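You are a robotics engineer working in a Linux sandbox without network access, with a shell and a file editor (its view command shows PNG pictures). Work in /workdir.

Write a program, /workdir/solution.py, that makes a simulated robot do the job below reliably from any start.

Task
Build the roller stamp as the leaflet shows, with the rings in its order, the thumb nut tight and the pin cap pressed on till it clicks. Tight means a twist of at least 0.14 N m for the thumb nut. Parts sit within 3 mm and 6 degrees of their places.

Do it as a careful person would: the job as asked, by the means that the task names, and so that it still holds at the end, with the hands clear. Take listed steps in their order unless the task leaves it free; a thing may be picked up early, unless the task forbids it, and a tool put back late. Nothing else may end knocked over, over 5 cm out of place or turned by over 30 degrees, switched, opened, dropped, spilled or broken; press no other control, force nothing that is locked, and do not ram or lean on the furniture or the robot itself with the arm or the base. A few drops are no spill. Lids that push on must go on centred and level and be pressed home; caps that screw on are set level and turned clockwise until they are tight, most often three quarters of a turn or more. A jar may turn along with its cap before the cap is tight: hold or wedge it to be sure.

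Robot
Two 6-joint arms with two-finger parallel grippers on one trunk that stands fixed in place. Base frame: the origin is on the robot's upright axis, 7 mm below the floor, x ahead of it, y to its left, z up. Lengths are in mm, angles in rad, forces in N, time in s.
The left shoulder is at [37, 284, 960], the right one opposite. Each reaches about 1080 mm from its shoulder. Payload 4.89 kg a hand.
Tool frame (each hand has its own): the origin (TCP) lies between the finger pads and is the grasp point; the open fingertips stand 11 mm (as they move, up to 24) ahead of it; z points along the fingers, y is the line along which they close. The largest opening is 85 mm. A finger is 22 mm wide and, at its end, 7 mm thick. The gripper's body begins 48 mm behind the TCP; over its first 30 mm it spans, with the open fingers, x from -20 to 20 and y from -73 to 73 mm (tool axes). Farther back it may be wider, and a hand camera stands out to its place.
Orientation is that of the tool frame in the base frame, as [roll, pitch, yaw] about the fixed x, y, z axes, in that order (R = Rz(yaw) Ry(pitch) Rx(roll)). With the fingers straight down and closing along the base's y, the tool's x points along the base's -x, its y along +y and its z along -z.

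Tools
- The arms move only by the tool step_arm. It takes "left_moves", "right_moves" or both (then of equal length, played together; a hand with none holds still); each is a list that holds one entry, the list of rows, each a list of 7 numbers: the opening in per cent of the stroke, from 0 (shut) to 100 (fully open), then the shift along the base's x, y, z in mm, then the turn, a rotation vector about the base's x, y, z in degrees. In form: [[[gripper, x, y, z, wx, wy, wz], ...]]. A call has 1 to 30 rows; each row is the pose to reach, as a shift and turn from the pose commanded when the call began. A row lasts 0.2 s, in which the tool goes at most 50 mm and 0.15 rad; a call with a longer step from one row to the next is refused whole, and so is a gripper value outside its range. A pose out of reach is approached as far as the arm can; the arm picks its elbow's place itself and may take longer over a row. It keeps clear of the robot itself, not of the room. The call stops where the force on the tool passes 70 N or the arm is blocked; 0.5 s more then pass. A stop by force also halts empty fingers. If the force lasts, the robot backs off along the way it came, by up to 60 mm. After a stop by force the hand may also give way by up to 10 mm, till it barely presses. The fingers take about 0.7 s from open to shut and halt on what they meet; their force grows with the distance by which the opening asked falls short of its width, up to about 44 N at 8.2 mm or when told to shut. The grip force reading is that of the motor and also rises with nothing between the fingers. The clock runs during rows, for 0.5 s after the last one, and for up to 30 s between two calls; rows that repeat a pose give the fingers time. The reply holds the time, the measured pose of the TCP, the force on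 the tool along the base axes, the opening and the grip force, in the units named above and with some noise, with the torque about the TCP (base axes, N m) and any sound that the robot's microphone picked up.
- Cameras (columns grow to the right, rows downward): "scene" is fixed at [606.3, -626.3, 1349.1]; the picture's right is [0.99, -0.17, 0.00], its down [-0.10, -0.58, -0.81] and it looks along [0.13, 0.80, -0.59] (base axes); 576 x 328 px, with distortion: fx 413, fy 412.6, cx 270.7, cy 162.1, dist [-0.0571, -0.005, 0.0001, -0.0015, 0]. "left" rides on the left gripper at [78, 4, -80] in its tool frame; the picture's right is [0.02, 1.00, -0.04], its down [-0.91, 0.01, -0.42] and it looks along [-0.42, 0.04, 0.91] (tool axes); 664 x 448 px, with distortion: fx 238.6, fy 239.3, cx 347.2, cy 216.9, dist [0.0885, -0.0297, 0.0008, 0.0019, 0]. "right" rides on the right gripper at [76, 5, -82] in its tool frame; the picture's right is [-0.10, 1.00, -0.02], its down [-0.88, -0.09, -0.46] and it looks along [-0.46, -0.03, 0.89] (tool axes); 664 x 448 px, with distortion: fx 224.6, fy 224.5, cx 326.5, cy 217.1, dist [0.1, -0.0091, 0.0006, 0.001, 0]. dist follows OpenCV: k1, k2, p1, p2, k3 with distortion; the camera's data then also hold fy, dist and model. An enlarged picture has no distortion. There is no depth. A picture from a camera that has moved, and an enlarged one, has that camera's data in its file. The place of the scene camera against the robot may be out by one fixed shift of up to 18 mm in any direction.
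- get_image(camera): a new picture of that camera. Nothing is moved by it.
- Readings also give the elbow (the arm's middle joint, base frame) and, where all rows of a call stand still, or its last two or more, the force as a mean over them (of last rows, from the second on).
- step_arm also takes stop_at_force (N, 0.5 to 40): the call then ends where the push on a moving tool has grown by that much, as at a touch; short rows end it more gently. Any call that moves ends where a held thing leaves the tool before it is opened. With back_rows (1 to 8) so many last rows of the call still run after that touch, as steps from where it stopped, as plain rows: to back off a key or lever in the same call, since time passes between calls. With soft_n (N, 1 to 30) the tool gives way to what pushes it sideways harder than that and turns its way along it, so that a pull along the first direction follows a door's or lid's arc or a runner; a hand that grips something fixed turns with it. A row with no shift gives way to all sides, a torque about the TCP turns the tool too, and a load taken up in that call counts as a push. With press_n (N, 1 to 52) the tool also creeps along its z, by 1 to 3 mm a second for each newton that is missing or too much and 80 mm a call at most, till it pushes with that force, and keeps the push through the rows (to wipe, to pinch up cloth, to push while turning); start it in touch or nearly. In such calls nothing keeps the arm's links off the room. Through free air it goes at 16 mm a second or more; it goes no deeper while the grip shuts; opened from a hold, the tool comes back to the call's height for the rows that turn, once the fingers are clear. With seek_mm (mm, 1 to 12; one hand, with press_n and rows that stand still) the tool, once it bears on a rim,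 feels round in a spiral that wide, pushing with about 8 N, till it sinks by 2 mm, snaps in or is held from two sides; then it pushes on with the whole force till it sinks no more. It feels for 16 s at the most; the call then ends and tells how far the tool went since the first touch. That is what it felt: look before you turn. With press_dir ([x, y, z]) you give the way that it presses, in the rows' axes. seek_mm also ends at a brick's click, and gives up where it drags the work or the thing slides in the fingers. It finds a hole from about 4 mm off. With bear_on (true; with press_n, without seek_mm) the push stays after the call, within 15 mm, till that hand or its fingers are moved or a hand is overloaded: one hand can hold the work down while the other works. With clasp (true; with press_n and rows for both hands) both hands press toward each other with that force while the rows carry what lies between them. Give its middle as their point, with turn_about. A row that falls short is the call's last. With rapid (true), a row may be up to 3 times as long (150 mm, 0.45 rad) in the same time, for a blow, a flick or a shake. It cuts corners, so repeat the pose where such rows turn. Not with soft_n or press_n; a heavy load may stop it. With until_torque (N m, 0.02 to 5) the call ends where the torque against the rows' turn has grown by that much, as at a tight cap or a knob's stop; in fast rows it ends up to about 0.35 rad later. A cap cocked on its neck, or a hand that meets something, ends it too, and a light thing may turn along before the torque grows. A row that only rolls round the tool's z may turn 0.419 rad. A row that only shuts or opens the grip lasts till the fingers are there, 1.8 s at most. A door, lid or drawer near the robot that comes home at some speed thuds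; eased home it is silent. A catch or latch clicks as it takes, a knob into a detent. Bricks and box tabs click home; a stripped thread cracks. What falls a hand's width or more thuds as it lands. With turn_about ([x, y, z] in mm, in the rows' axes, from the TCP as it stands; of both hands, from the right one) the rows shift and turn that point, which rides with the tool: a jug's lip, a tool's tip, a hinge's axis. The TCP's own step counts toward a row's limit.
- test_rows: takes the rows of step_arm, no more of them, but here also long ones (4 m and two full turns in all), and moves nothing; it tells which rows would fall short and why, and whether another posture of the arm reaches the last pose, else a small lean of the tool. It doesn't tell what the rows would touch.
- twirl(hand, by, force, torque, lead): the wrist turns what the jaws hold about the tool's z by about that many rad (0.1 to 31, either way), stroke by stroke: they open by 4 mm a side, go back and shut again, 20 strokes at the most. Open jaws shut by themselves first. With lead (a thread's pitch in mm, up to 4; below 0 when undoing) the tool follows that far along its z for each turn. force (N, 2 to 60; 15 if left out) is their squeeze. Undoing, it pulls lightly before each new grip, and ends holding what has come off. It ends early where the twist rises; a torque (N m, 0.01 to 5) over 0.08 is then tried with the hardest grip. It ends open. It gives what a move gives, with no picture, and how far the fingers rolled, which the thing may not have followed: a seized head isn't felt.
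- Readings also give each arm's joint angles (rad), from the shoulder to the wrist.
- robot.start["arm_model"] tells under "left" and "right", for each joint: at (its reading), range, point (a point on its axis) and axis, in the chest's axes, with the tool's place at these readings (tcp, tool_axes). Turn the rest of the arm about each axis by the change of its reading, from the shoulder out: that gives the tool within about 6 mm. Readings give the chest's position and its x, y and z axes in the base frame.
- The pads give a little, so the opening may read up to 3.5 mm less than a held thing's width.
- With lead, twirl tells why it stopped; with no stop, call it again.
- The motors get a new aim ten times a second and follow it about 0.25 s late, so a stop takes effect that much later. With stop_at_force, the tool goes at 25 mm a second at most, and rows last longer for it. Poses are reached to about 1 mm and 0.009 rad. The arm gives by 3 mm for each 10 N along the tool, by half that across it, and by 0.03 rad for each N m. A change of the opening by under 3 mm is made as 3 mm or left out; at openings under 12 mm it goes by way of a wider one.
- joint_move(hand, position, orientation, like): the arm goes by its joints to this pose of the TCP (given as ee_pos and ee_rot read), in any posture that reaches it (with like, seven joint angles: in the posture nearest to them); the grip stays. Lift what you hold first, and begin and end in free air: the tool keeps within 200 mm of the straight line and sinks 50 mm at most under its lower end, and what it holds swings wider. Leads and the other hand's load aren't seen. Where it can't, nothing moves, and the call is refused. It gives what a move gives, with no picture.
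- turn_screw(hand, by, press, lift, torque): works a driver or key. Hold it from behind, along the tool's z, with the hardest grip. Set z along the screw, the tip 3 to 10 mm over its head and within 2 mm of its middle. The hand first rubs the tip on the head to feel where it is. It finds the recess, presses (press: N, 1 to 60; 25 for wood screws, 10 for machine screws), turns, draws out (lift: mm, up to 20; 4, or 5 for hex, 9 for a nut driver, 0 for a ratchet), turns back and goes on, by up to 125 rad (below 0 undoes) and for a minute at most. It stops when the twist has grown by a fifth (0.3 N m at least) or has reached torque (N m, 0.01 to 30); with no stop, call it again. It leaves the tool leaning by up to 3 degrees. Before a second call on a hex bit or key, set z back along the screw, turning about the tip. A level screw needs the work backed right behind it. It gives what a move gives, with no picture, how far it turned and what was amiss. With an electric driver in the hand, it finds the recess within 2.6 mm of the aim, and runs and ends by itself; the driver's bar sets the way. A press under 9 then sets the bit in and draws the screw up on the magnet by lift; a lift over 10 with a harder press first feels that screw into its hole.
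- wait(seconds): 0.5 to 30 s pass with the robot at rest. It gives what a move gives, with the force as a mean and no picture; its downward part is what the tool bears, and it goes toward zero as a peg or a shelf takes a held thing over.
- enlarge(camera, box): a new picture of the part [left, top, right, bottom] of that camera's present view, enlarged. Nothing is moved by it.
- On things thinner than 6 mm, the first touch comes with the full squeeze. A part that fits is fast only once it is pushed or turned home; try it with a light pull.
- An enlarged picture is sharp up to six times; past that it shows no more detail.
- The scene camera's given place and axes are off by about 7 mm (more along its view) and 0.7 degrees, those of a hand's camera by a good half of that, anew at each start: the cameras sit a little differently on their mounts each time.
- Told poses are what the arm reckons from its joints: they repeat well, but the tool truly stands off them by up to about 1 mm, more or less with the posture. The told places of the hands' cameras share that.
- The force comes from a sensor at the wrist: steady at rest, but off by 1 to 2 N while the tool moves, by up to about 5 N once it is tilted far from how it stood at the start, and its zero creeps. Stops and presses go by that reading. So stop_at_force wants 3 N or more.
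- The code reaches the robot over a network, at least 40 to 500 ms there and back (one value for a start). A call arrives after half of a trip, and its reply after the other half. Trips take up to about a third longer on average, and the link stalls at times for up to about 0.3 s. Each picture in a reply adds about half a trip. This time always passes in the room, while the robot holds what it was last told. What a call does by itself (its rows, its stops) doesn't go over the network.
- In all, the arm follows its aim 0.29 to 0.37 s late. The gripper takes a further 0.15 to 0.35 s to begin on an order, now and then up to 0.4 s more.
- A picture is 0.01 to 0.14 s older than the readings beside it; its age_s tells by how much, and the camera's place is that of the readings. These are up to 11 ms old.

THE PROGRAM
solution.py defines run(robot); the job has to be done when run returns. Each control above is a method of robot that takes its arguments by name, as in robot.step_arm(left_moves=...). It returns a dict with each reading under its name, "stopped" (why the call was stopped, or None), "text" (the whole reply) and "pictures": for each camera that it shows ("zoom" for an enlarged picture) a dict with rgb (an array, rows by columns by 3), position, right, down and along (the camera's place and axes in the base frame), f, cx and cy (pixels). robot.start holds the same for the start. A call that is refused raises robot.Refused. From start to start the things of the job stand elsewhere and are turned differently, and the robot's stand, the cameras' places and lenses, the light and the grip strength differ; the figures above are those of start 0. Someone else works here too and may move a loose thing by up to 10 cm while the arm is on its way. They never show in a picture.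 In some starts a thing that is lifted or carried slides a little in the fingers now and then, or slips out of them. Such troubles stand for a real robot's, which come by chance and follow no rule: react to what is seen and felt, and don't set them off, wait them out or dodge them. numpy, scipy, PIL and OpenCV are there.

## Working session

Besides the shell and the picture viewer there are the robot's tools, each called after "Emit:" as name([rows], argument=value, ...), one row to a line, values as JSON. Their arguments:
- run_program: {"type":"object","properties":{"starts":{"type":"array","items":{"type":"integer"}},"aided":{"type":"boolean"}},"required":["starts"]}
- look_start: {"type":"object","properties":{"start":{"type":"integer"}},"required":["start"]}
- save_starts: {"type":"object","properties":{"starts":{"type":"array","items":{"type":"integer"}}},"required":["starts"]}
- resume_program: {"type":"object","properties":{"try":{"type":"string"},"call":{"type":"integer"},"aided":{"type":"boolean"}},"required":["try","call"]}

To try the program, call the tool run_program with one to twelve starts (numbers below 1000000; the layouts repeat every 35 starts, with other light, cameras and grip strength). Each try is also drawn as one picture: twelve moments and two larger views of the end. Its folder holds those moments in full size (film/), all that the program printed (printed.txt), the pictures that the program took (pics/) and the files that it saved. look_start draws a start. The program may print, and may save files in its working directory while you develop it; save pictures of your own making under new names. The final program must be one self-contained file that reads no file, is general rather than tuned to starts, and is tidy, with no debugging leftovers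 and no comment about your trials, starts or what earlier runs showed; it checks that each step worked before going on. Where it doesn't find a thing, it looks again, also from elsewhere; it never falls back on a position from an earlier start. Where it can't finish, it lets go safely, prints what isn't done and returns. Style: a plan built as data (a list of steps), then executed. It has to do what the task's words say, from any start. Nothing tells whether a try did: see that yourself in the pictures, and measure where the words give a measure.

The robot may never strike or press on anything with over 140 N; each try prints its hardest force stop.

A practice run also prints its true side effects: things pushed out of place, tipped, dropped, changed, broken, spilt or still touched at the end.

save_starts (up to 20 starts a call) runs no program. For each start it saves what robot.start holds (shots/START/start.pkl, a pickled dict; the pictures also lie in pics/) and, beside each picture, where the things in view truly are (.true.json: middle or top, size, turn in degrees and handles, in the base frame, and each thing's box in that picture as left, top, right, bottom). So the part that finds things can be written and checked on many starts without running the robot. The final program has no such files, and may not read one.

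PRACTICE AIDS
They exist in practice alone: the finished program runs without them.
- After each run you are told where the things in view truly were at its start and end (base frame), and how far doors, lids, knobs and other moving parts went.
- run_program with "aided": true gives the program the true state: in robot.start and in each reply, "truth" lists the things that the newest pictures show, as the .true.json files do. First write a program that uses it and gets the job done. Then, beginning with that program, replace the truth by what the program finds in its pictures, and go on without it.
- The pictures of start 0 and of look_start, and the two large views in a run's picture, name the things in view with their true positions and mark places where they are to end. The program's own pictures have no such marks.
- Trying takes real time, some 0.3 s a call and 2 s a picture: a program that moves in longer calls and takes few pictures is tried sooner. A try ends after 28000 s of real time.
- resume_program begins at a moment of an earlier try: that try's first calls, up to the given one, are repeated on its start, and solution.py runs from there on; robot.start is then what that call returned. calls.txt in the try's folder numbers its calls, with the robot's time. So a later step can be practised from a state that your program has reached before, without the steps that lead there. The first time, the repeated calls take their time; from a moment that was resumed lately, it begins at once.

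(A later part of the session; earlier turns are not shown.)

```bash
cd /workdir && cat build.sh && wc -l src/* && ./build.sh && wc solution.py && sed -n 1,420p solution.py
```

```text
#!/bin/bash
cd /workdir; cat src/*.py "$@" > solution.py; python -c "import ast;ast.parse(open('solution.py').read())"; cat src/*.py > lib.py
   94 src/10_geometry.py
   93 src/20_camera.py
  144 src/30_hand.py
  206 src/40_shapes.py
   88 src/45_parts.py
  159 src/50_fit.py
  171 src/60_survey.py
   59 src/62_strays.py
   42 src/65_leaflet.py
  102 src/70_room.py
  255 src/80_bench.py
  146 src/82_handling.py
  115 src/84_building.py
   99 src/86_fastening.py
   65 src/90_plan.py
 1838 total
 1838 10155 84804 solution.py
"""Builds the roller stamp that the leaflet shows.

The hand cameras find the parts and read the order of the rings.  The job is then laid out as a
list of steps, and each step is carried out and checked before the next one begins.
Lengths are in mm, angles in degrees unless a name says otherwise, poses are 4 x 4 matrices.
"""
import collections
import copy
import functools
import itertools
from dataclasses import dataclass, replace
from typing import Callable

import cv2
import numpy as np
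from scipy import ndimage
from scipy.optimize import least_squares
from scipy.spatial import ConvexHull
from scipy.spatial.transform import Rotation

UP = np.array([0.0, 0.0, 1.0])
FINGERS_DOWN = np.diag([-1.0, 1.0, -1.0])


class Setback(Exception):
    """A step did not work this time; it may be tried again."""


# ---------------------------------------------------------------------------------- geometry


def pose_of(position=(0, 0, 0), axes=None):
    pose = np.eye(4)
    pose[:3, 3] = position
    if axes is not None:
        pose[:3, :3] = axes
    return pose


def turn(vector):
    """The rotation matrix of a rotation vector."""
    return cv2.Rodrigues(np.radians(np.asarray(vector, float)))[0]


def turn_vector(axes):
    return Rotation.from_matrix(axes).as_rotvec(degrees=True)


def spin(angle):
    return turn([0, 0, angle])


def apply(pose, points):
    return np.asarray(points, float) @ pose[:3, :3].T + pose[:3, 3]


def inverse(pose):
    return pose_of(-pose[:3, 3] @ pose[:3, :3], pose[:3, :3].T)


def shifted(pose, shift):
    return pose_of(pose[:3, 3] + shift, pose[:3, :3])


def at_height(pose, z):
    return shifted(pose, UP * (z - pose[2, 3]))


def nudged(pose, change):
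    """The pose after a shift and a turn about its own origin, both given in the outer axes."""
    return pose_of(pose[:3, 3] + change[:3], turn(change[3:6]) @ pose[:3, :3])


def unit(vectors):
    return vectors / np.maximum(np.linalg.norm(vectors, axis=-1, keepdims=True), 1e-9)


def wrap(angle, period=360.0):
    return (angle + period / 2) % period - period / 2


def heading(vector):
    return np.degrees(np.arctan2(vector[1], vector[0]))


def swing(start, end):
    """The shortest rotation vector that takes one direction to another."""
    normal = np.cross(start, end)
    return unit(normal) * np.degrees(np.arctan2(np.linalg.norm(normal), np.dot(start, end)))


def tool_axes(yaw=0.0, tilt=0.0):
    """Fingers down and turned by yaw; a tilt above zero swings them away from the camera's side."""
    return spin(yaw) @ turn([0, -tilt, 0]) @ FINGERS_DOWN


# ----------------------------------------------------------------------------------- cameras


def camera_pose(picture):
    axes = np.column_stack([picture["right"], picture["down"], picture["along"]])
    return pose_of(picture["position"], Rotation.from_matrix(axes).as_matrix())


class Lens:
    """Maps points in a camera's frame to its pixels."""

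    def __init__(self, picture):
        self.focal = np.array([picture["f"], picture.get("fy", picture["f"])], float)
        self.centre = np.array([picture["cx"], picture["cy"]], float)
        self.dist = np.array(picture.get("dist", np.zeros(5)), float)
        self.size = np.array(picture["rgb"].shape[1::-1])

    def project(self, points):
        depth = np.maximum(points[..., 2], 0.1 * np.hypot(points[..., 0], points[..., 1]) + 1e-6)
        x, y = points[..., 0] / depth, points[..., 1] / depth
        if self.dist.any():
            k1, k2, p1, p2, k3 = self.dist
            r2 = np.minimum(x * x + y * y, 2.6)
            gain = 1 + r2 * (k1 + r2 * (k2 + r2 * k3))
            x, y = x * gain + 2 * p1 * x * y + p2 * (r2 + 2 * x * x), y * gain + 2 * p2 * x * y + p1 * (r2 + 2 * y * y)
        return np.stack([x, y], -1) * self.focal + self.centre

    def rays(self, pixels):
        flat = (np.asarray(pixels, float).reshape(-1, 1, 2) - self.centre) / self.focal
        flat = cv2.undistortPoints(flat, np.eye(3), self.dist)[:, 0]
        return unit(np.column_stack([flat, np.ones(len(flat))]))

    def covers(self, pixels, margin=0.0):
        return np.all((pixels >= margin) & (pixels <= self.size - 1 - margin), axis=-1)


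class View:
    """A picture of a hand camera, with the state of that hand when it was taken."""

    def __init__(self, picture, hand):
        self.hand = hand
        self.lens = Lens(picture)
        self.told = camera_pose(picture)
        self.tool = self.told @ inverse(hand.mount)
        self.gripper = Thing(gripper_shape(round(hand.opening)), self.tool)
        self.held = [hand.load.at(self.tool @ hand.load.pose)] if hand.load else []
        self.rgb = cv2.GaussianBlur(np.asarray(picture["rgb"], np.float32), (0, 0), 0.8)
        self.colours, self.shades = None, None  # by name: which pixels have a colour, and how markedly

    @property
    def pose(self):
        return self.told @ self.hand.correction

    @property
    def eye(self):
        return self.pose[:3, 3]

    def in_tool_frame(self):
        """The same picture, for measuring what the hand holds."""
        view = copy.copy(self)
        view.told, view.tool, view.gripper, view.held = self.hand.mount, np.eye(4), self.gripper.at(np.eye(4)), []
        return view

    def project(self, points):
        return self.lens.project(apply(inverse(self.pose), points))

    def rays(self, pixels):
        return self.lens.rays(pixels) @ self.pose[:3, :3].T

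    def on_level(self, pixels, z):
        rays = self.rays(pixels)
        return self.eye + rays * ((z - self.eye[2]) / np.minimum(rays[:, 2:], -1e-3))

    def pixels_per_mm(self, point):
        return self.lens.focal[0] / max(apply(inverse(self.pose), point)[2], 1.0)

    def silhouette(self, things, grow=0, within=np.inf):
        """The pixels that the things cover, grown by so many pixels; pieces farther off than `within` are left out."""
        mask = np.zeros(self.lens.size[::-1], np.uint8)
        for thing in things:
            for solid in thing.shape.solids:
                points = apply(inverse(self.pose), thing.world(solid))
                if points[:, 2].min() > 1 and np.linalg.norm(points.mean(0)) < within:
                    hull = cv2.convexHull(np.round(8 * self.lens.project(points)).astype(np.int32))
                    cv2.fillConvexPoly(mask, hull, 1, shift=3)
        return cv2.dilate(mask, np.ones((2 * grow + 1,) * 2, np.uint8)) > 0


def sample(image, pixels):
    """The image's values at a two-dimensional array of pixel positions."""
    return cv2.remap(image, pixels.astype(np.float32), None, cv2.INTER_LINEAR, borderMode=cv2.BORDER_REPLICATE)


# ------------------------------------------------------------------------------------- hands

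STROKE = 85.0
FINE = 0.6  # as near as the arm can be brought to a pose
UPPER_ARM, FOREARM, WRIST_OFFSET, WRIST_LINK, TOOL_LENGTH = 425.0, 392.0, 134.0, 100.0, 242.0
LONGEST_STRETCH = UPPER_ARM + FOREARM - 25.0
WIDEST_ROLL = 165.0


def fingertip(opening):
    """How far the fingertips stand ahead of the TCP: they swing on links as the jaws close."""
    return np.sqrt(57.1 ** 2 - (opening / 2 - 5.7) ** 2) - 32.7


class Hand:
    """One arm with its gripper and its camera."""

    def __init__(self, robot, side):
        self.robot, self.side = robot, side
        self.sign = 1.0 if side == "left" else -1.0
        self.clicked = False  # whether a click was heard since the hand last took a part
        self.read(robot.start)
        self.grip = min(self.opening, STROKE)
        self.shoulder = np.add(robot.start["chest position"], robot.start["arm_model"][side]["point"][0])
        picture = robot.start["pictures"][side]
        self.lens = Lens(picture)
        self.mount = inverse(self.pose) @ camera_pose(picture)
        self.correction = np.eye(4)
        self.load = None  # the part in the fingers, in the tool frame

    def read(self, reply):
        axes = Rotation.from_euler("xyz", reply[self.side + "_ee_rot"]).as_matrix()
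        self.pose = pose_of(reply[self.side + "_ee_pos"], axes)
        self.twist = float(reply[self.side + "_wrist_torque"][2])
        self.opening = float(reply[self.side + "_gripper_width"])
        self.clicked |= any(word in str(reply.get("heard")) for word in ("snap", "click"))
        return reply

    @property
    def grips(self):
        """Whether something keeps the fingers from closing as far as they were told."""
        return self.opening > self.grip + 2

    # what the arm can reach

    def bearing(self, pose):
        """The heading of the arm's plane when the tool is at this pose."""
        wrist = pose[:3, 3] - TOOL_LENGTH * pose[:3, 2] - self.shoulder
        return heading(wrist) + self.sign * np.degrees(np.arcsin(WRIST_OFFSET / np.hypot(*wrist[:2])))

    def wrist(self, pose):
        """The wrist's two joints when the tool is at this pose, and the normal of the arm's plane."""
        across = spin(self.bearing(pose))[:, 1]
        outer = pose[:3, 3] - TOOL_LENGTH * pose[:3, 2]
        return outer, outer - WRIST_LINK * unit(np.cross(pose[:3, 2], across)), across

    def posture(self, pose):
        """How far the arm is stretched at this pose, and how far its last joint is rolled."""
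        outer, inner, across = self.wrist(pose)
        arm = inner - self.shoulder
        return np.linalg.norm(arm - (arm @ across) * across), heading((inner - outer) @ pose[:3, :3])

    def bulk(self, pose, opening):
        """Points all over the gripper, the camera and the underside of the wrist."""
        points = np.vstack([gripper_shape(round(opening)).surface, CAMERA_SHAPE.surface])
        joints = [joint + ring_of(radius, -60) for joint in self.wrist(pose)[:2] for radius in (20, 40, 60)]
        return np.vstack([apply(pose, points), *joints])

    def distance(self, points):
        return np.linalg.norm((points - self.shoulder)[..., :2], axis=-1)

    def reaches(self, *poses):
        return all(stretch < LONGEST_STRETCH and abs(roll) < WIDEST_ROLL for stretch, roll in map(self.posture, poses))

    # moving

    def play(self, rows, **options):
        """Plays rows of shifts and turns with the present grip."""
        rows = [[100.0 * self.grip / STROKE, *map(float, row)] for row in rows]
        return self.read(self.robot.step_arm(**{self.side + "_moves": [rows]}, **options))

    def lean_and_yaw(self, pose):
        """The tool's lean from upright and its yaw, counted so that the wrist can turn through it."""
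        lean = swing(-UP, pose[:3, 2])
        bearing = self.bearing(pose)
        return np.append(lean, bearing + wrap(heading(turn(-lean) @ -pose[:3, 0]) - bearing))

    def way(self, goal, stride):
        """Evenly spaced poses on the straight way to a goal."""
        shift = goal[:3, 3] - self.pose[:3, 3]
        first, last = self.lean_and_yaw(self.pose), self.lean_and_yaw(goal)
        angle = np.linalg.norm((last - first)[:3]) + abs((last - first)[3])
        count = int(max(np.linalg.norm(shift) / stride, angle / 7.5)) + 1
        return [pose_of(self.pose[:3, 3] + step, turn(between[:3]) @ tool_axes(between[3]))
                for step, between in zip(np.linspace(0, shift, count + 1)[1:], np.linspace(first, last, count + 1)[1:])]

    def row_to(self, pose):
        return np.append(pose[:3, 3] - self.pose[:3, 3], turn_vector(pose[:3, :3] @ self.pose[:3, :3].T))

    def move(self, goal, within=2.0, stride=40.0):
        """Goes straight to a pose, and makes up for a miss of more than `within` mm or degrees."""
        for _ in range(3):
            if np.abs(self.row_to(goal)).max() < within:
                return
            way = self.way(goal, stride)
            for first in range(0, len(way), 21):
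                stopped = self.play([self.row_to(pose) for pose in way[first:first + 21]])["stopped"]
                if stopped:
                    raise Setback(f"the {self.side} hand was stopped: {stopped}")
        if np.abs(self.row_to(goal)).max() > 4 * within:
            raise Setback(f"the {self.side} hand fell short")

    def lower(self, depth, force, stride=4.0):
        """Goes straight down, and tells whether something stopped it with about that force."""
        count = min(int(depth / stride) + 1, 30)
        rows = [[0, 0, -depth * row / count, 0, 0, 0] for row in range(1, count + 1)]
        return bool(self.play(rows, stop_at_force=force)["stopped"])

    def press(self, force, seconds, **options):
        """Creeps straight down until it pushes with the force, and goes on pushing."""
        return self.play([np.zeros(6)] * min(round(5 * seconds), 30), press_n=force, press_dir=[0, 0, -1], **options)

        self.grip = float(np.clip(opening, 0, STROKE))
        return self.play([np.zeros(6)] * 3)

    def rest(self, seconds=0.5):
        return self.read(self.robot.wait(seconds=seconds))

    # looking

    def look(self):
        return View(self.robot.get_image(camera=self.side)["pictures"][self.side], self)

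    def look_at(self, points):
        """An enlarged picture that takes in these points."""
        pixels = self.lens.project(apply(inverse(self.pose @ self.mount @ self.correction), points))
        low, high = np.clip([pixels.min(0), pixels.max(0)], 0, self.lens.size)
        half = self.lens.size / 2 * max(*((high - low) / self.lens.size), 1 / 6)
        middle = np.clip((low + high) / 2, half, self.lens.size - half)
        box = [int(round(value)) for value in (*(middle - half), *(middle + half))]
        return View(self.robot.enlarge(camera=self.side, box=box)["pictures"]["zoom"], self)


# ------------------------------------------------------------------------------------ shapes


def ring_of(radius, z, x=0.0, count=24):
    angles = np.arange(count) * 2 * np.pi / count
    return np.column_stack([x + radius * np.cos(angles), radius * np.sin(angles), np.full(count, z)])


def hexagon(flats, z):
    return ring_of(flats / np.sqrt(3), z, count=6)


def box(xs, ys, zs):
    return np.array(list(itertools.product(xs, ys, zs)), float)


class Shape:
    """A part at its nominal size: convex solids that take up room, and the edges that a camera sees."""

    def __init__(self):
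        self.solids, self.planes, self.rods = [], [], []
        self.points, self.tangents = np.zeros((0, 3)), np.zeros((0, 3))

    @property
    def corners(self):
        return np.vstack(self.solids)

    def surface(self):
        """Points all over the solids, about 3 mm apart."""
        points = []
        for a, b, c in np.vstack([solid[ConvexHull(solid).simplices] for solid in self.solids]):
            count = int(np.linalg.norm([a - b, b - c, c - a], axis=1).max() / 3) + 1
            i, j = np.triu_indices(count + 1)
            points.append(a + np.outer(i / count, b - a) + np.outer(1 - j / count, c - a))
        points = np.vstack([self.corners, *points])
        return points[np.unique(np.round(points / 3), axis=0, return_index=True)[1]]

    def add(self, other, pose):
        """Takes in another shape that stands at this pose."""
        for solid in other.solids:
            self.solid(apply(pose, solid))
        for radius, start, end in other.rods:
            self.rod(radius, apply(pose, start), apply(pose, end))
        return self.edge(apply(pose, other.points), other.tangents @ pose[:3, :3].T)

    def solid(self, *corners):
        self.solids.append(np.vstack(corners))
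        self.planes.append(np.unique(ConvexHull(self.solids[-1]).equations.round(5), axis=0))
        return self

    def edge(self, points, tangents):
        self.points = np.vstack([self.points, points])
        self.tangents = np.vstack([self.tangents, unit(np.broadcast_to(tangents, points.shape))])
        return self

    def line(self, start, end):
        start, end = np.array(start, float), np.array(end, float)
        parts = np.linspace(0.12, 0.88, 6 + int(np.linalg.norm(end - start) / 3))[:, None]
        return self.edge(start + parts * (end - start), end - start)

    def outline(self, corners):
        for start, end in zip(corners, np.roll(corners, 1, axis=0)):
            self.line(start, end)
        return self

    def circle(self, radius, z, x=0.0, arc=(0, 180)):
        points = ring_of(radius, 0, count=24 + int(2 * radius))
        angles = np.abs(heading(points.T))
        points = points[(angles >= arc[0]) & (angles <= arc[1])]
        return self.edge(points + [x, 0, z], np.cross(UP, points))

    def rod(self, radius, start, end):
        self.rods.append((radius, np.array(start, float), np.array(end, float)))
        return self

    def cylinder(self, radius, bottom, top, x=0.0):
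        return self.rod(radius, (x, 0, bottom), (x, 0, top)).solid(ring_of(radius, bottom, x), ring_of(radius, top, x))

    def drum(self, radius, bottom, top):
        return self.cylinder(radius, bottom, top).circle(radius, bottom).circle(radius, top)

    def edges(self, eye):
        """Points and tangents of all edges, with the outlines of the round walls as seen from `eye`."""
        points, tangents = [self.points], [self.tangents]
        for radius, start, end in self.rods:
            length, axis = np.linalg.norm(end - start), unit(end - start)
```

```bash
cd /workdir && sed -n 420,900p solution.py
```

```text
            length, axis = np.linalg.norm(end - start), unit(end - start)
            away = eye - start - axis * ((eye - start) @ axis)
            near = radius / np.linalg.norm(away)
            middles = start + np.outer(np.linspace(1, length - 1, 2 + int(length / 2)), axis)
            for side in (1, -1) if near < 0.6 else ():
                points.append(middles + near * (near * away + side * np.sqrt(1 - near ** 2) * np.cross(axis, away)))
                tangents.append(np.tile(axis, (len(middles), 1)))
        return np.vstack(points), np.vstack(tangents)

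    def hides(self, points, eye, margin):
        """Which of the points lie behind this shape, grown by the margin."""
        hidden = np.zeros(len(points), bool)
        for planes in self.planes:
            outside = points @ planes[:, :3].T + planes[:, 3] - margin
            rate = (eye - points) @ planes[:, :3].T
            rate[np.abs(rate) < 1e-9] = 1e-9
            enter = np.where(rate < 0, -outside / rate, 0).max(1)
            leave = np.where(rate > 0, -outside / rate, 1).min(1)
            hidden |= enter < leave
        return hidden


@dataclass
class Thing:
    """A shape of some size at some pose."""
    shape: Shape
    pose: np.ndarray
    scale: float = 1.0

    @property
    def position(self):
        return self.pose[:3, 3]

    @property
    def corners(self):
        return self.world(self.shape.corners)

    @property
    def surface(self):
        return self.world(self.shape.surface)

    @property
    def yaw(self):
        return heading(self.pose[:3, 0])

    @property
    def middle(self):
        return self.world((self.shape.corners.min(0) + self.shape.corners.max(0)) / 2)

    @property
    def tilt(self):
        return np.degrees(np.arccos(np.clip(self.pose[2, 2], -1, 1)))

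    @property
    def size(self):
        return np.ptp(self.shape.corners, axis=0).max() * self.scale

    def at(self, pose):
        return replace(self, pose=pose)

    def centred(self, middle, axes):
        """The same thing with its middle at that point."""
        turned = self.at(pose_of(axes=axes))
        return self.at(shifted(turned.pose, middle - turned.middle))

    def reversed(self):
        return self.centred(self.middle, self.pose[:3, :3] * (1, -1, -1))

    def settled(self, table, tolerance):
        """The thing upright on the table, provided that none of its corners has to move farther than that."""
        flat = self.centred(self.middle, turn(swing(self.pose[:3, 2], UP)) @ self.pose[:3, :3])
        flat = self.at(at_height(flat.pose, table))
        return flat if np.linalg.norm(flat.corners - self.corners, axis=1).max() < tolerance else self

    def world(self, points):
        return apply(self.pose, np.asarray(points, float) * self.scale)

    def local(self, points):
        return apply(inverse(self.pose), points) / self.scale

    def hides(self, points, eye, margin):
        return self.shape.hides(self.local(points), self.local(eye), margin)

    def contains(self, points):
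        points = self.local(points)
        return np.any([(points @ planes[:, :3].T + planes[:, 3]).max(1) < 0 for planes in self.shape.planes], axis=0)


@functools.cache
def gripper_shape(opening):
    """Fingers, links and palm, in the tool frame."""
    shape, tip, gap = Shape(), fingertip(opening), opening / 2
    for side in np.array([[1, 1, 1], [1, -1, 1]]):
        shape.solid(side * box((-11, 11), (gap, gap + 7), (tip - 38, tip - 8)), side * box((-9, 9), (gap, gap + 7), (tip,)))
        shape.solid(side * box((-7, 7), (gap + 3, gap + 14), (tip - 45, tip - 6)))
        shape.solid(side * box((-19.5, 19.5), (gap + 1, gap + 14), (tip - 50, tip - 37)),
                    side * box((-19.5, 19.5), (6, 19), (-83, -70)))
        shape.solid(side * box((-13.5, 13.5), (gap + 8, gap + 32), (tip - 57, tip - 43)),
                    side * box((-13.5, 13.5), (30, 60 + opening / 9), (-88, -62 - opening / 5)))
    shape.solid(box((-15, 15), (-20, 20), (-48,)), box((-15, 15), (-42, 42), (-66, -95)))
    shape.solid(ring_of(43, -90), ring_of(43, -200))
    return shape.solid(box((-54, -30), (-20, 20), (-117, -78)))


CAMERA_SHAPE = Shape().solid(box((60, 104), (-22, 22), (-116, -78)))


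def pads_shape(opening):
    """The sharp edges of the two finger pads that the hand's own camera sees."""
    shape, tip, gap = Shape(), fingertip(opening), opening / 2 + 0.22
    rubber, back, heel, taper = gap + 1.56, gap + 6.64, tip - 37.55, tip - 8
    lines = [((11, rubber, heel), (11, rubber, taper)), ((11, back, heel), (11, back, taper)),
             ((11, rubber, heel), (11, back, heel)), ((8.55, gap, tip), (8.55, back, tip)),
             ((-11, gap, heel), (-11, gap, taper)), ((-8.55, gap, tip), (8.55, gap, tip)),
             ((-11, gap, heel), (-11, rubber, heel)), ((-11, gap, heel), (11, gap, heel))]
    for side, (start, end) in itertools.product(np.array([[1, 1, 1], [1, -1, 1]]), lines):
        shape.line(side * start, side * end)
    return shape


# --------------------------------------------------------------------------- the kit's parts

AXLE, PIN = 0.0, 37.6  # where the two posts stand along the handle
POST_TOP = {AXLE: 75.0, PIN: 64.5}
PLATE_TOP, FLANGE_TOP, RING_HEIGHT = 7.0, 3.5, 11.0
POST_FOOT, DISC_SEAT, THREAD_START, NUT_SEAT, CAP_SEAT = 8.0, 56.0, 70.5, 64.5, 59.0  # heights at which parts come to rest


def handle_shape():
    """The origin lies under the axle; x points from the grip to the pin."""
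    shape = Shape().solid(*(ring_of(radius, z, x) for radius, x in ((27, AXLE), (13, PIN)) for z in (0, PLATE_TOP)))
    shape.circle(27, PLATE_TOP, arc=(68, 158)).circle(13, PLATE_TOP, PIN, arc=(0, 68))
    for side in (1, -1):
        outward = spin(side * 68.1)[:, 0]
        shape.line(27 * outward + (AXLE, 0, PLATE_TOP), 13 * outward + (PIN, 0, PLATE_TOP))
        shape.line((-41, 9 * side, PLATE_TOP), (-26, 9 * side, PLATE_TOP))
        shape.rod(4, (-107, 9 * side, 12), (-46, 9 * side, 12))
    for x, radius, bottom, top in ((AXLE, 4, PLATE_TOP, 63.5), (AXLE, 3, 65, 74), (PIN, 3, PLATE_TOP, 63.5)):
        shape.cylinder(radius, bottom, top, x).circle(radius, top, x)
    for x, top in POST_TOP.items():
        shape.solid(ring_of(3, top - 1, x), ring_of(2, top, x)).circle(2, top, x)
    rounding = 4 * unit(box((-1, 0, 1), (-1, 0, 1), (-1, 0, 1)))
    shape.solid(*(corner + rounding for corner in box((-108, -45), (-9, 9), (4, 12))))
    return shape.rod(4, (-108, -8, 12), (-108, 8, 12)).solid(box((-42, -20), (-9, 9), (0, PLATE_TOP)))


def hub_shape():
    shape = Shape().drum(20, 0.2, FLANGE_TOP - 0.2).solid(hexagon(18, FLANGE_TOP), hexagon(18, 46), ring_of(7, 48))
    for foot, head in zip(hexagon(18, FLANGE_TOP), hexagon(18, 46)):
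        shape.line(foot, head - 10 * UP).line(head - 10 * UP, head)
    return shape.outline(hexagon(18, 46)).circle(4.3, 48)


def ring_shape():
    return Shape().drum(24, 0, RING_HEIGHT).outline(hexagon(18.6, RING_HEIGHT)).outline(hexagon(18.6, 0))


def disc_shape():
    return Shape().drum(20, 0.3, 7.7)


def nut_shape():
    return Shape().drum(12.8, 4.1, 13.7).circle(3.35, 14).drum(7, 0, 4.1).circle(3.35, 0)


def roller_shape():
    return Shape().drum(12, 3.2, 46.9).drum(7, 46.9, 49.8).drum(7, 0.2, 3.2)


def cap_shape():
    return Shape().drum(7.5, 0, 11.7).circle(7.5, 8.3).solid(ring_of(7.5, 11.7), ring_of(4.8, 14)).circle(3.5, 0)


def faces(count, first=0):
    """Directions evenly spread round a part's axis."""
    return ring_of(1, 0, count=count) @ spin(first).T


@dataclass(frozen=True)
class Kind:
    """What has to be known of a part to find and to hold it."""
    shape: Shape
    colour: str
    width: float  # between the pads
    hold: tuple  # the point by which it is held
    depth: float  # how far the fingertips reach past that point
    faces: np.ndarray  # directions in which the pads may close on it
    period: int = 0  # the turn after which it looks the same, 0 for a round part
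    reversible: bool = False  # whether it is the same either way up

    def by_its_ends(self):
        length = self.shape.corners[:, 2].max()
        return replace(self, width=length, hold=(0, 0, length / 2), faces=np.array([UP, -UP]))


RING_COLOURS = ("red", "blue", "yellow", "green")
KINDS = {
    "handle": Kind(handle_shape(), "grey", 26, (-58, 0, 8), 5, faces(2, 90), period=360),
    **{colour + " ring": Kind(ring_shape(), colour, 48.8, (0, 0, 5.5), 2, faces(18, 10), period=60, reversible=True)
       for colour in RING_COLOURS},
    "hub": Kind(hub_shape(), "white", 18, (0, 0, 33), 8, faces(6, 30), period=60),
    "side disc": Kind(disc_shape(), "white", 40, (0, 0, 4), 2, faces(24), reversible=True),
    "ink roller": Kind(roller_shape(), "dark", 24, (0, 0, 35), 7, faces(24), reversible=True),
    "thumb nut": Kind(nut_shape(), "yellow", 25.6, (0, 0, 9), 5, faces(24)),
    "pin cap": Kind(cap_shape(), "dark", 15, (0, 0, 7), 4.5, faces(24)),
}


# ------------------------------------------------------------------ fitting shapes to pictures

CLEAR_EDGE = 4.0  # grey levels a pixel


@dataclass
class Edges:
    """Points on a thing's visible edges (in its own frame), their pixels in a view and the normals there."""
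    view: View
    points: np.ndarray
    pixels: np.ndarray
    normals: np.ndarray
    weights: np.ndarray = None

    def misfit(self, thing):
        return np.sum((self.view.project(thing.world(self.points)) - self.pixels) * self.normals, axis=1)


def expected_edges(view, thing, others=()):
    points, tangents = thing.shape.edges(thing.local(view.eye))
    world = thing.world(points)
    pixels = view.project(world)
    along = unit(view.project(thing.world(points + 0.1 * tangents)) - pixels)
    seen = view.lens.covers(pixels, 4) & ~thing.hides(world, view.eye, -0.15)
    for other in (*others, view.gripper, *view.held) if thing.shape.solids else ():
        seen &= ~other.hides(world, view.eye, 0.8)
    return Edges(view, points[seen], pixels[seen], along[seen][:, ::-1] * [1, -1])


def edge_strength(edges, reach):
    """For each point, how sharply the colour changes along its normal, out to `reach` pixels either way."""
    offsets = np.arange(-reach - 1, reach + 1.25, 0.5)
    across = edges.pixels[:, None] + offsets[:, None] * edges.normals[:, None]
    along = (edges.normals[:, ::-1] * [1, -1])[:, None]
    profile = np.mean([sample(edges.view.rgb, across + step * along) for step in (-1.5, 0, 1.5)], axis=0)
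    return offsets[2:-2], np.linalg.norm(profile[:, 4:] - profile[:, :-4], axis=2) / 2


def found_edges(view, thing, reach, others=()):
    """Moves each expected edge point to the picture's nearest strong edge within `reach` pixels."""
    edges = expected_edges(view, thing, others)
    if not len(edges.points):
        return replace(edges, weights=np.zeros(0))
    offsets, strength = edge_strength(edges, np.ceil(reach))
    before, here, after = strength[:, :-2], strength[:, 1:-1], strength[:, 2:]
    appeal = np.sqrt(here) * ((here >= before) & (here > after)) * np.exp(-(offsets[1:-1] / reach) ** 2)
    best = np.arange(len(here)), appeal.argmax(1)
    bend = np.maximum(2 * here[best] - before[best] - after[best], 1e-6)
    offset = offsets[1:-1][best[1]] + np.clip(0.25 * (after[best] - before[best]) / bend, -0.5, 0.5)
    weights = np.clip((here[best] - 1.0) / CLEAR_EDGE, 0, 1) * (appeal[best] > 0)
    return replace(edges, pixels=edges.pixels + offset[:, None] * edges.normals, weights=weights)


def softened(misfit, width):
    """Residuals whose squares grow only slowly beyond the width, so that stray edges count little."""
    return np.sign(misfit) * width * np.sqrt(np.log1p((misfit / width) ** 2))


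def refine(views, thing, slack, others=(), reach=2.0):
    """Fits a thing's pose to the views; `slack` says how far its place, turn and size (per cent) may be out."""
    slack = np.asarray(slack, float)
    free = np.flatnonzero(slack)

    def changed(values):
        change = np.zeros(7)
        change[free] = values
        return Thing(thing.shape, nudged(thing.pose, change), thing.scale * (1 + change[6] / 100))

    def residuals(values, matches, width):
        moved = changed(values)
        misfits = [softened(edges.misfit(moved), width) * edges.weights / 2 for edges in matches]
        return np.concatenate([*misfits, values / slack[free]])

    values = np.zeros(len(free))
    for stage in reach * np.array([1, 0.6, 0.35, 0.2, 0.1]):
        reaches = [max(stage * view.pixels_per_mm(thing.position), 2.5) for view in views]
        matches = [found_edges(view, changed(values), pixels, others) for view, pixels in zip(views, reaches)]
        values = least_squares(residuals, values, args=(matches, np.mean(reaches) / 4), max_nfev=12).x
    return changed(values)


def support(views, thing, others=()):
    """The share of the thing's expected edges that the views do show."""
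    matches = [found_edges(view, thing, 4.0, others) for view in views]
    hits = [edges.weights * (np.abs(edges.misfit(thing)) < 1.0 + 0.15 * edges.view.pixels_per_mm(thing.position))
            for edges in matches]
    return np.concatenate(hits).sum() / max(sum(map(len, hits)), 30)


def best_fit(views, starts, slack, others=(), reach=2.0):
    """Fits a thing from each of several starts; gives the best fit and its support."""
    fits = [refine(views, start, slack, others, reach) for start in starts]
    return max(((fit, support(views, fit, others)) for fit in fits), key=lambda entry: entry[1])


class EdgeDirections:
    """A view's edges, shrunk and softened, for trying a shape in many places at once."""

    def __init__(self, view, shrink=1.0):
        self.shrink = min(shrink, 1.0)
        small = cv2.resize(view.rgb, None, fx=self.shrink, fy=self.shrink, interpolation=cv2.INTER_AREA)
        small = cv2.GaussianBlur(small, (0, 0), 0.8)
        dx, dy = (cv2.Sobel(small, cv2.CV_32F, *order, scale=1 / 8) for order in ((1, 0), (0, 1)))
        power = (dx * dx + dy * dy).sum(2) + CLEAR_EDGE ** 2
        self.doubled = np.pad(((dx + 1j * dy) ** 2).sum(2) / power, 1)

    def agreement(self, pixels, normals):
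        """Near 1 where the view has an edge with that normal, 0 where it has none, -1 where it has one across."""
        cells = np.clip((pixels + 0.5) * self.shrink + 1, 0, np.array(self.doubled.shape[::-1]) - 1).astype(int)
        return (self.doubled[cells[..., 1], cells[..., 0]] * (normals[..., 0] - 1j * normals[..., 1]) ** 2).real


def placements(view, things, radius, step, others=()):
    """Each thing after the level shift (within the radius) that best lays its edges on the view's; the best come first."""
    density, scored = view.pixels_per_mm(things[0].position), []
    directions = EdgeDirections(view, 1 / step / density)
    steps = np.arange(-radius * density, radius * density, 1 / directions.shrink)
    shifts = np.stack(np.meshgrid(steps, steps), -1).reshape(-1, 2)
    for thing in things:
        edges = expected_edges(view, thing, others)
        if len(edges.points) >= 10:
            score = directions.agreement(edges.pixels + shifts[:, None], edges.normals).mean(1)
            middle = thing.world(edges.points.mean(0))
            found = view.on_level(view.project(middle) + shifts[score.argmax()], middle[2])[0]
            scored.append((score.max(), thing.at(shifted(thing.pose, found - middle))))
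    return [thing for _, thing in sorted(scored, key=lambda entry: -entry[0])] or things


def search(view, thing, radius, yaws=(0,), others=()):
    """The thing after the level shift and the turn about its own axis that fit the view best."""
    turned = [thing.at(thing.pose @ pose_of(axes=spin(yaw))) for yaw in yaws]
    return placements(view, turned, radius, 0.5, others)[0]


def calibrate(hand):
    """Finds how the camera truly sits on the hand, from where it sees the open finger pads."""
    hand.correction = np.eye(4)
    shape = pads_shape(hand.opening)
    margins = box((-9, 9), (-9, 9), (0,))
    views = [hand.look_at(apply(hand.pose, (half[:, None] + margins).reshape(-1, 3))) for half in np.split(shape.points, 2)]
    for view in views:
        view.rgb = 255 * (view.rgb / 255) ** 0.6
        view.told, view.tool = views[0].told, views[0].tool
    told = Thing(shape, views[0].tool)
    shifts = box(*[np.arange(-14, 14.1, 0.7)] * 3)
    shifts = shifts[np.linalg.norm(shifts, axis=1) < 16]
    score = 0
    for view in views:
        edges, directions = expected_edges(view, told), EdgeDirections(view, 2.0 / view.pixels_per_mm(told.position))
        for point, normal in zip(told.world(edges.points), edges.normals):
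            score = score + directions.agreement(view.project(point + shifts), normal)
    fits = [refine(views, told.at(shifted(told.pose, shift)), (8, 8, 8, 1, 1, 1), reach=0.8)
            for shift in shifts[np.argsort(-score)[:5]]]
    seen = max(fits, key=lambda fit: support(views, fit))
    quality = support(views, seen)
    hand.correction = inverse(views[0].told) @ told.pose @ inverse(seen.pose) @ views[0].told
    return quality


# ------------------------------------------------------------------------- surveying the table

CELL = 3.0
GRID_X, GRID_Y = np.arange(420, 1200, CELL), np.arange(-600, 600, CELL)
GRID = np.stack(np.meshgrid(GRID_X, GRID_Y, [0.0], indexing="ij"), -1)[:, :, 0]
LEVELS = np.arange(0.0, 260.0, 6.0)


def cells_of(points):
    """Grid indices of points; those beyond the grid get its nearest cell."""
    cells = np.round((points[..., :2] - GRID[0, 0, :2]) / CELL).astype(int)
    return np.clip(cells[..., 0], 0, len(GRID_X) - 1), np.clip(cells[..., 1], 0, len(GRID_Y) - 1)


def tints(rgb):
    """Lightness, redness and blueness, as logarithms: shade and colour cast only add to them."""
    logs = np.log(rgb + 6)
    return np.stack([logs.mean(-1), logs[..., 0] - logs[..., 1], logs[..., 2] - logs[..., 1]], -1)


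def sort_colours(view):
    """Sorts a view's pixels by colour, measured against the table top: the commonest green in it."""
    shades = tints(view.rgb)
    fingers = view.silhouette([view.gripper], 4)
    pool = shades[::3, ::3][~fingers[::3, ::3]]
    pool = pool[pool[:, 1] < np.percentile(pool[:, 1], 12) + 0.06]
    light, red, blue = np.moveaxis(shades - np.median(pool, axis=0), -1, 0)
    grey = (red > 0.05) & (red < 0.38) & (blue > -0.04) & (blue < 0.4) & (2 * red + blue > 0.22)
    view.colours = {
        "open": ~fingers,
        "table": (np.abs(red) < 0.1) & (np.abs(blue) < 0.14) & (np.abs(2 * red + blue) < 0.17) & (light > -1),
        "red": (red > 0.62) & (blue > 0.1 - red),
        "blue": (blue > 0.3) & (blue - red > 0.42),
        "yellow": (blue < -0.33) & (red > 0.05) & (red < 0.3 - blue / 2),
        "green": (red < -0.09) & (red + blue < -0.22),
        "white": grey & (light > -0.15),
        "grey": grey & (light < 0.45),
        "dark": grey & (light < 0.1),
    }
    view.colours["mixed"] = ~view.colours["table"]
    view.colours = {name: mask & ~fingers for name, mask in view.colours.items()}
    view.shades = {"white": np.clip(0.2 + light / 0.5, 0, 1), "dark": np.clip(-light / 0.65, 0, 1)}
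    return view


def marked(view, mask, points):
    """The mask's value where the view shows each of the points; nothing for those out of view."""
    pixels = view.project(points)
    column, row = np.moveaxis(np.clip(np.round(pixels), 0, view.lens.size - 1).astype(int), -1, 0)
    return mask[row, column] * view.lens.covers(pixels)


def colour_slice(views, colour, z):
    """For each cell, the share of the views that show this colour at that height."""
    votes = sum(marked(view, view.colours[colour], GRID + z * UP) * 1.0 for view in views)
    voters = sum(marked(view, view.colours["open"], GRID + z * UP) * 1.0 for view in views)
    return votes / np.maximum(voters, 2)


def rough_table_height(views):
    """The height at which the views best agree on where the bare top is."""
    heights = min(view.eye[2] for view in views) - np.arange(200, 550, 3.0)

    def agreement(z):
        points = GRID[::2, ::2] + z * UP
        shared = np.all([marked(view, view.colours["open"], points) for view in views], axis=0)
        maps = [marked(view, view.colours["table"], points).astype(np.float32) for view in views]
        details = [bare - cv2.GaussianBlur(bare, (0, 0), 2) for bare in maps]
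        return sum((one * other)[ndimage.binary_erosion(shared, iterations=3)].sum()
                   for one, other in itertools.combinations(details, 2))

    return max(heights, key=agreement) - RING_HEIGHT / 2


def likeness(views, thing, colour, others=(), unseen=0.0):
    """How well the thing's silhouette covers the pixels of its colour around it, and no others."""
    shares = []
    for view in views:
        if not view.lens.covers(view.project(thing.middle), 5):
            continue
        inside = view.silhouette([thing])
        around = view.silhouette([thing], 2 + int(6 * view.pixels_per_mm(thing.position)))
        hidden = view.silhouette(others, 1, within=np.linalg.norm(thing.middle - view.eye))
        around &= view.colours["open"] & ~hidden & (inside | ~view.silhouette(others, 1))
        if (inside & around).sum() > 0.6 * inside.sum():
            coloured, inside = view.colours[colour][around], inside[around]
            shares.append((coloured & inside).sum() / (coloured | inside).sum())
    return np.median(shares) if shares else unseen


def footprint(thing, half=36):
    """The cells around the origin that the thing covers, seen from above."""
    mask = np.zeros((2 * half + 1,) * 2, np.uint8)
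    for solid in thing.shape.solids:
        cells = np.round(8 * (thing.world(solid)[:, 1::-1] / CELL + half)).astype(np.int32)
        cv2.fillConvexPoly(mask, cv2.convexHull(cells), 1, shift=3)
    return mask > 0


def likely_places(views, kind, table, scale, count=4):
    """The part, upright, where a patch of its colour and outline lies amid bare table."""
    coloured, bare = colour_slice(views, kind.colour, table + 6), colour_slice(views, "table", table)
    upright, matches = Thing(kind.shape, np.eye(4), scale), []
    things = [upright.centred(upright.middle * UP, spin(yaw)) for yaw in np.arange(0, max(kind.period, 1), 10)]
    for inside in map(footprint, things):
        around = ndimage.binary_dilation(inside, iterations=3) & ~inside
        matches.append(cv2.filter2D(coloured, -1, inside / inside.sum() - around / around.sum())
                       * (cv2.filter2D(bare, -1, around / around.sum()) > 0.3))
    match, which = np.max(matches, axis=0), np.argmax(matches, axis=0)
    peaks = map(tuple, np.argwhere((match == ndimage.maximum_filter(match, 9)) & (match > 0.2)))
    return [things[which[peak]].at(shifted(things[which[peak]].pose, GRID[peak] + table * UP))
            for peak in sorted(peaks, key=lambda peak: -match[peak])[:count]]
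```

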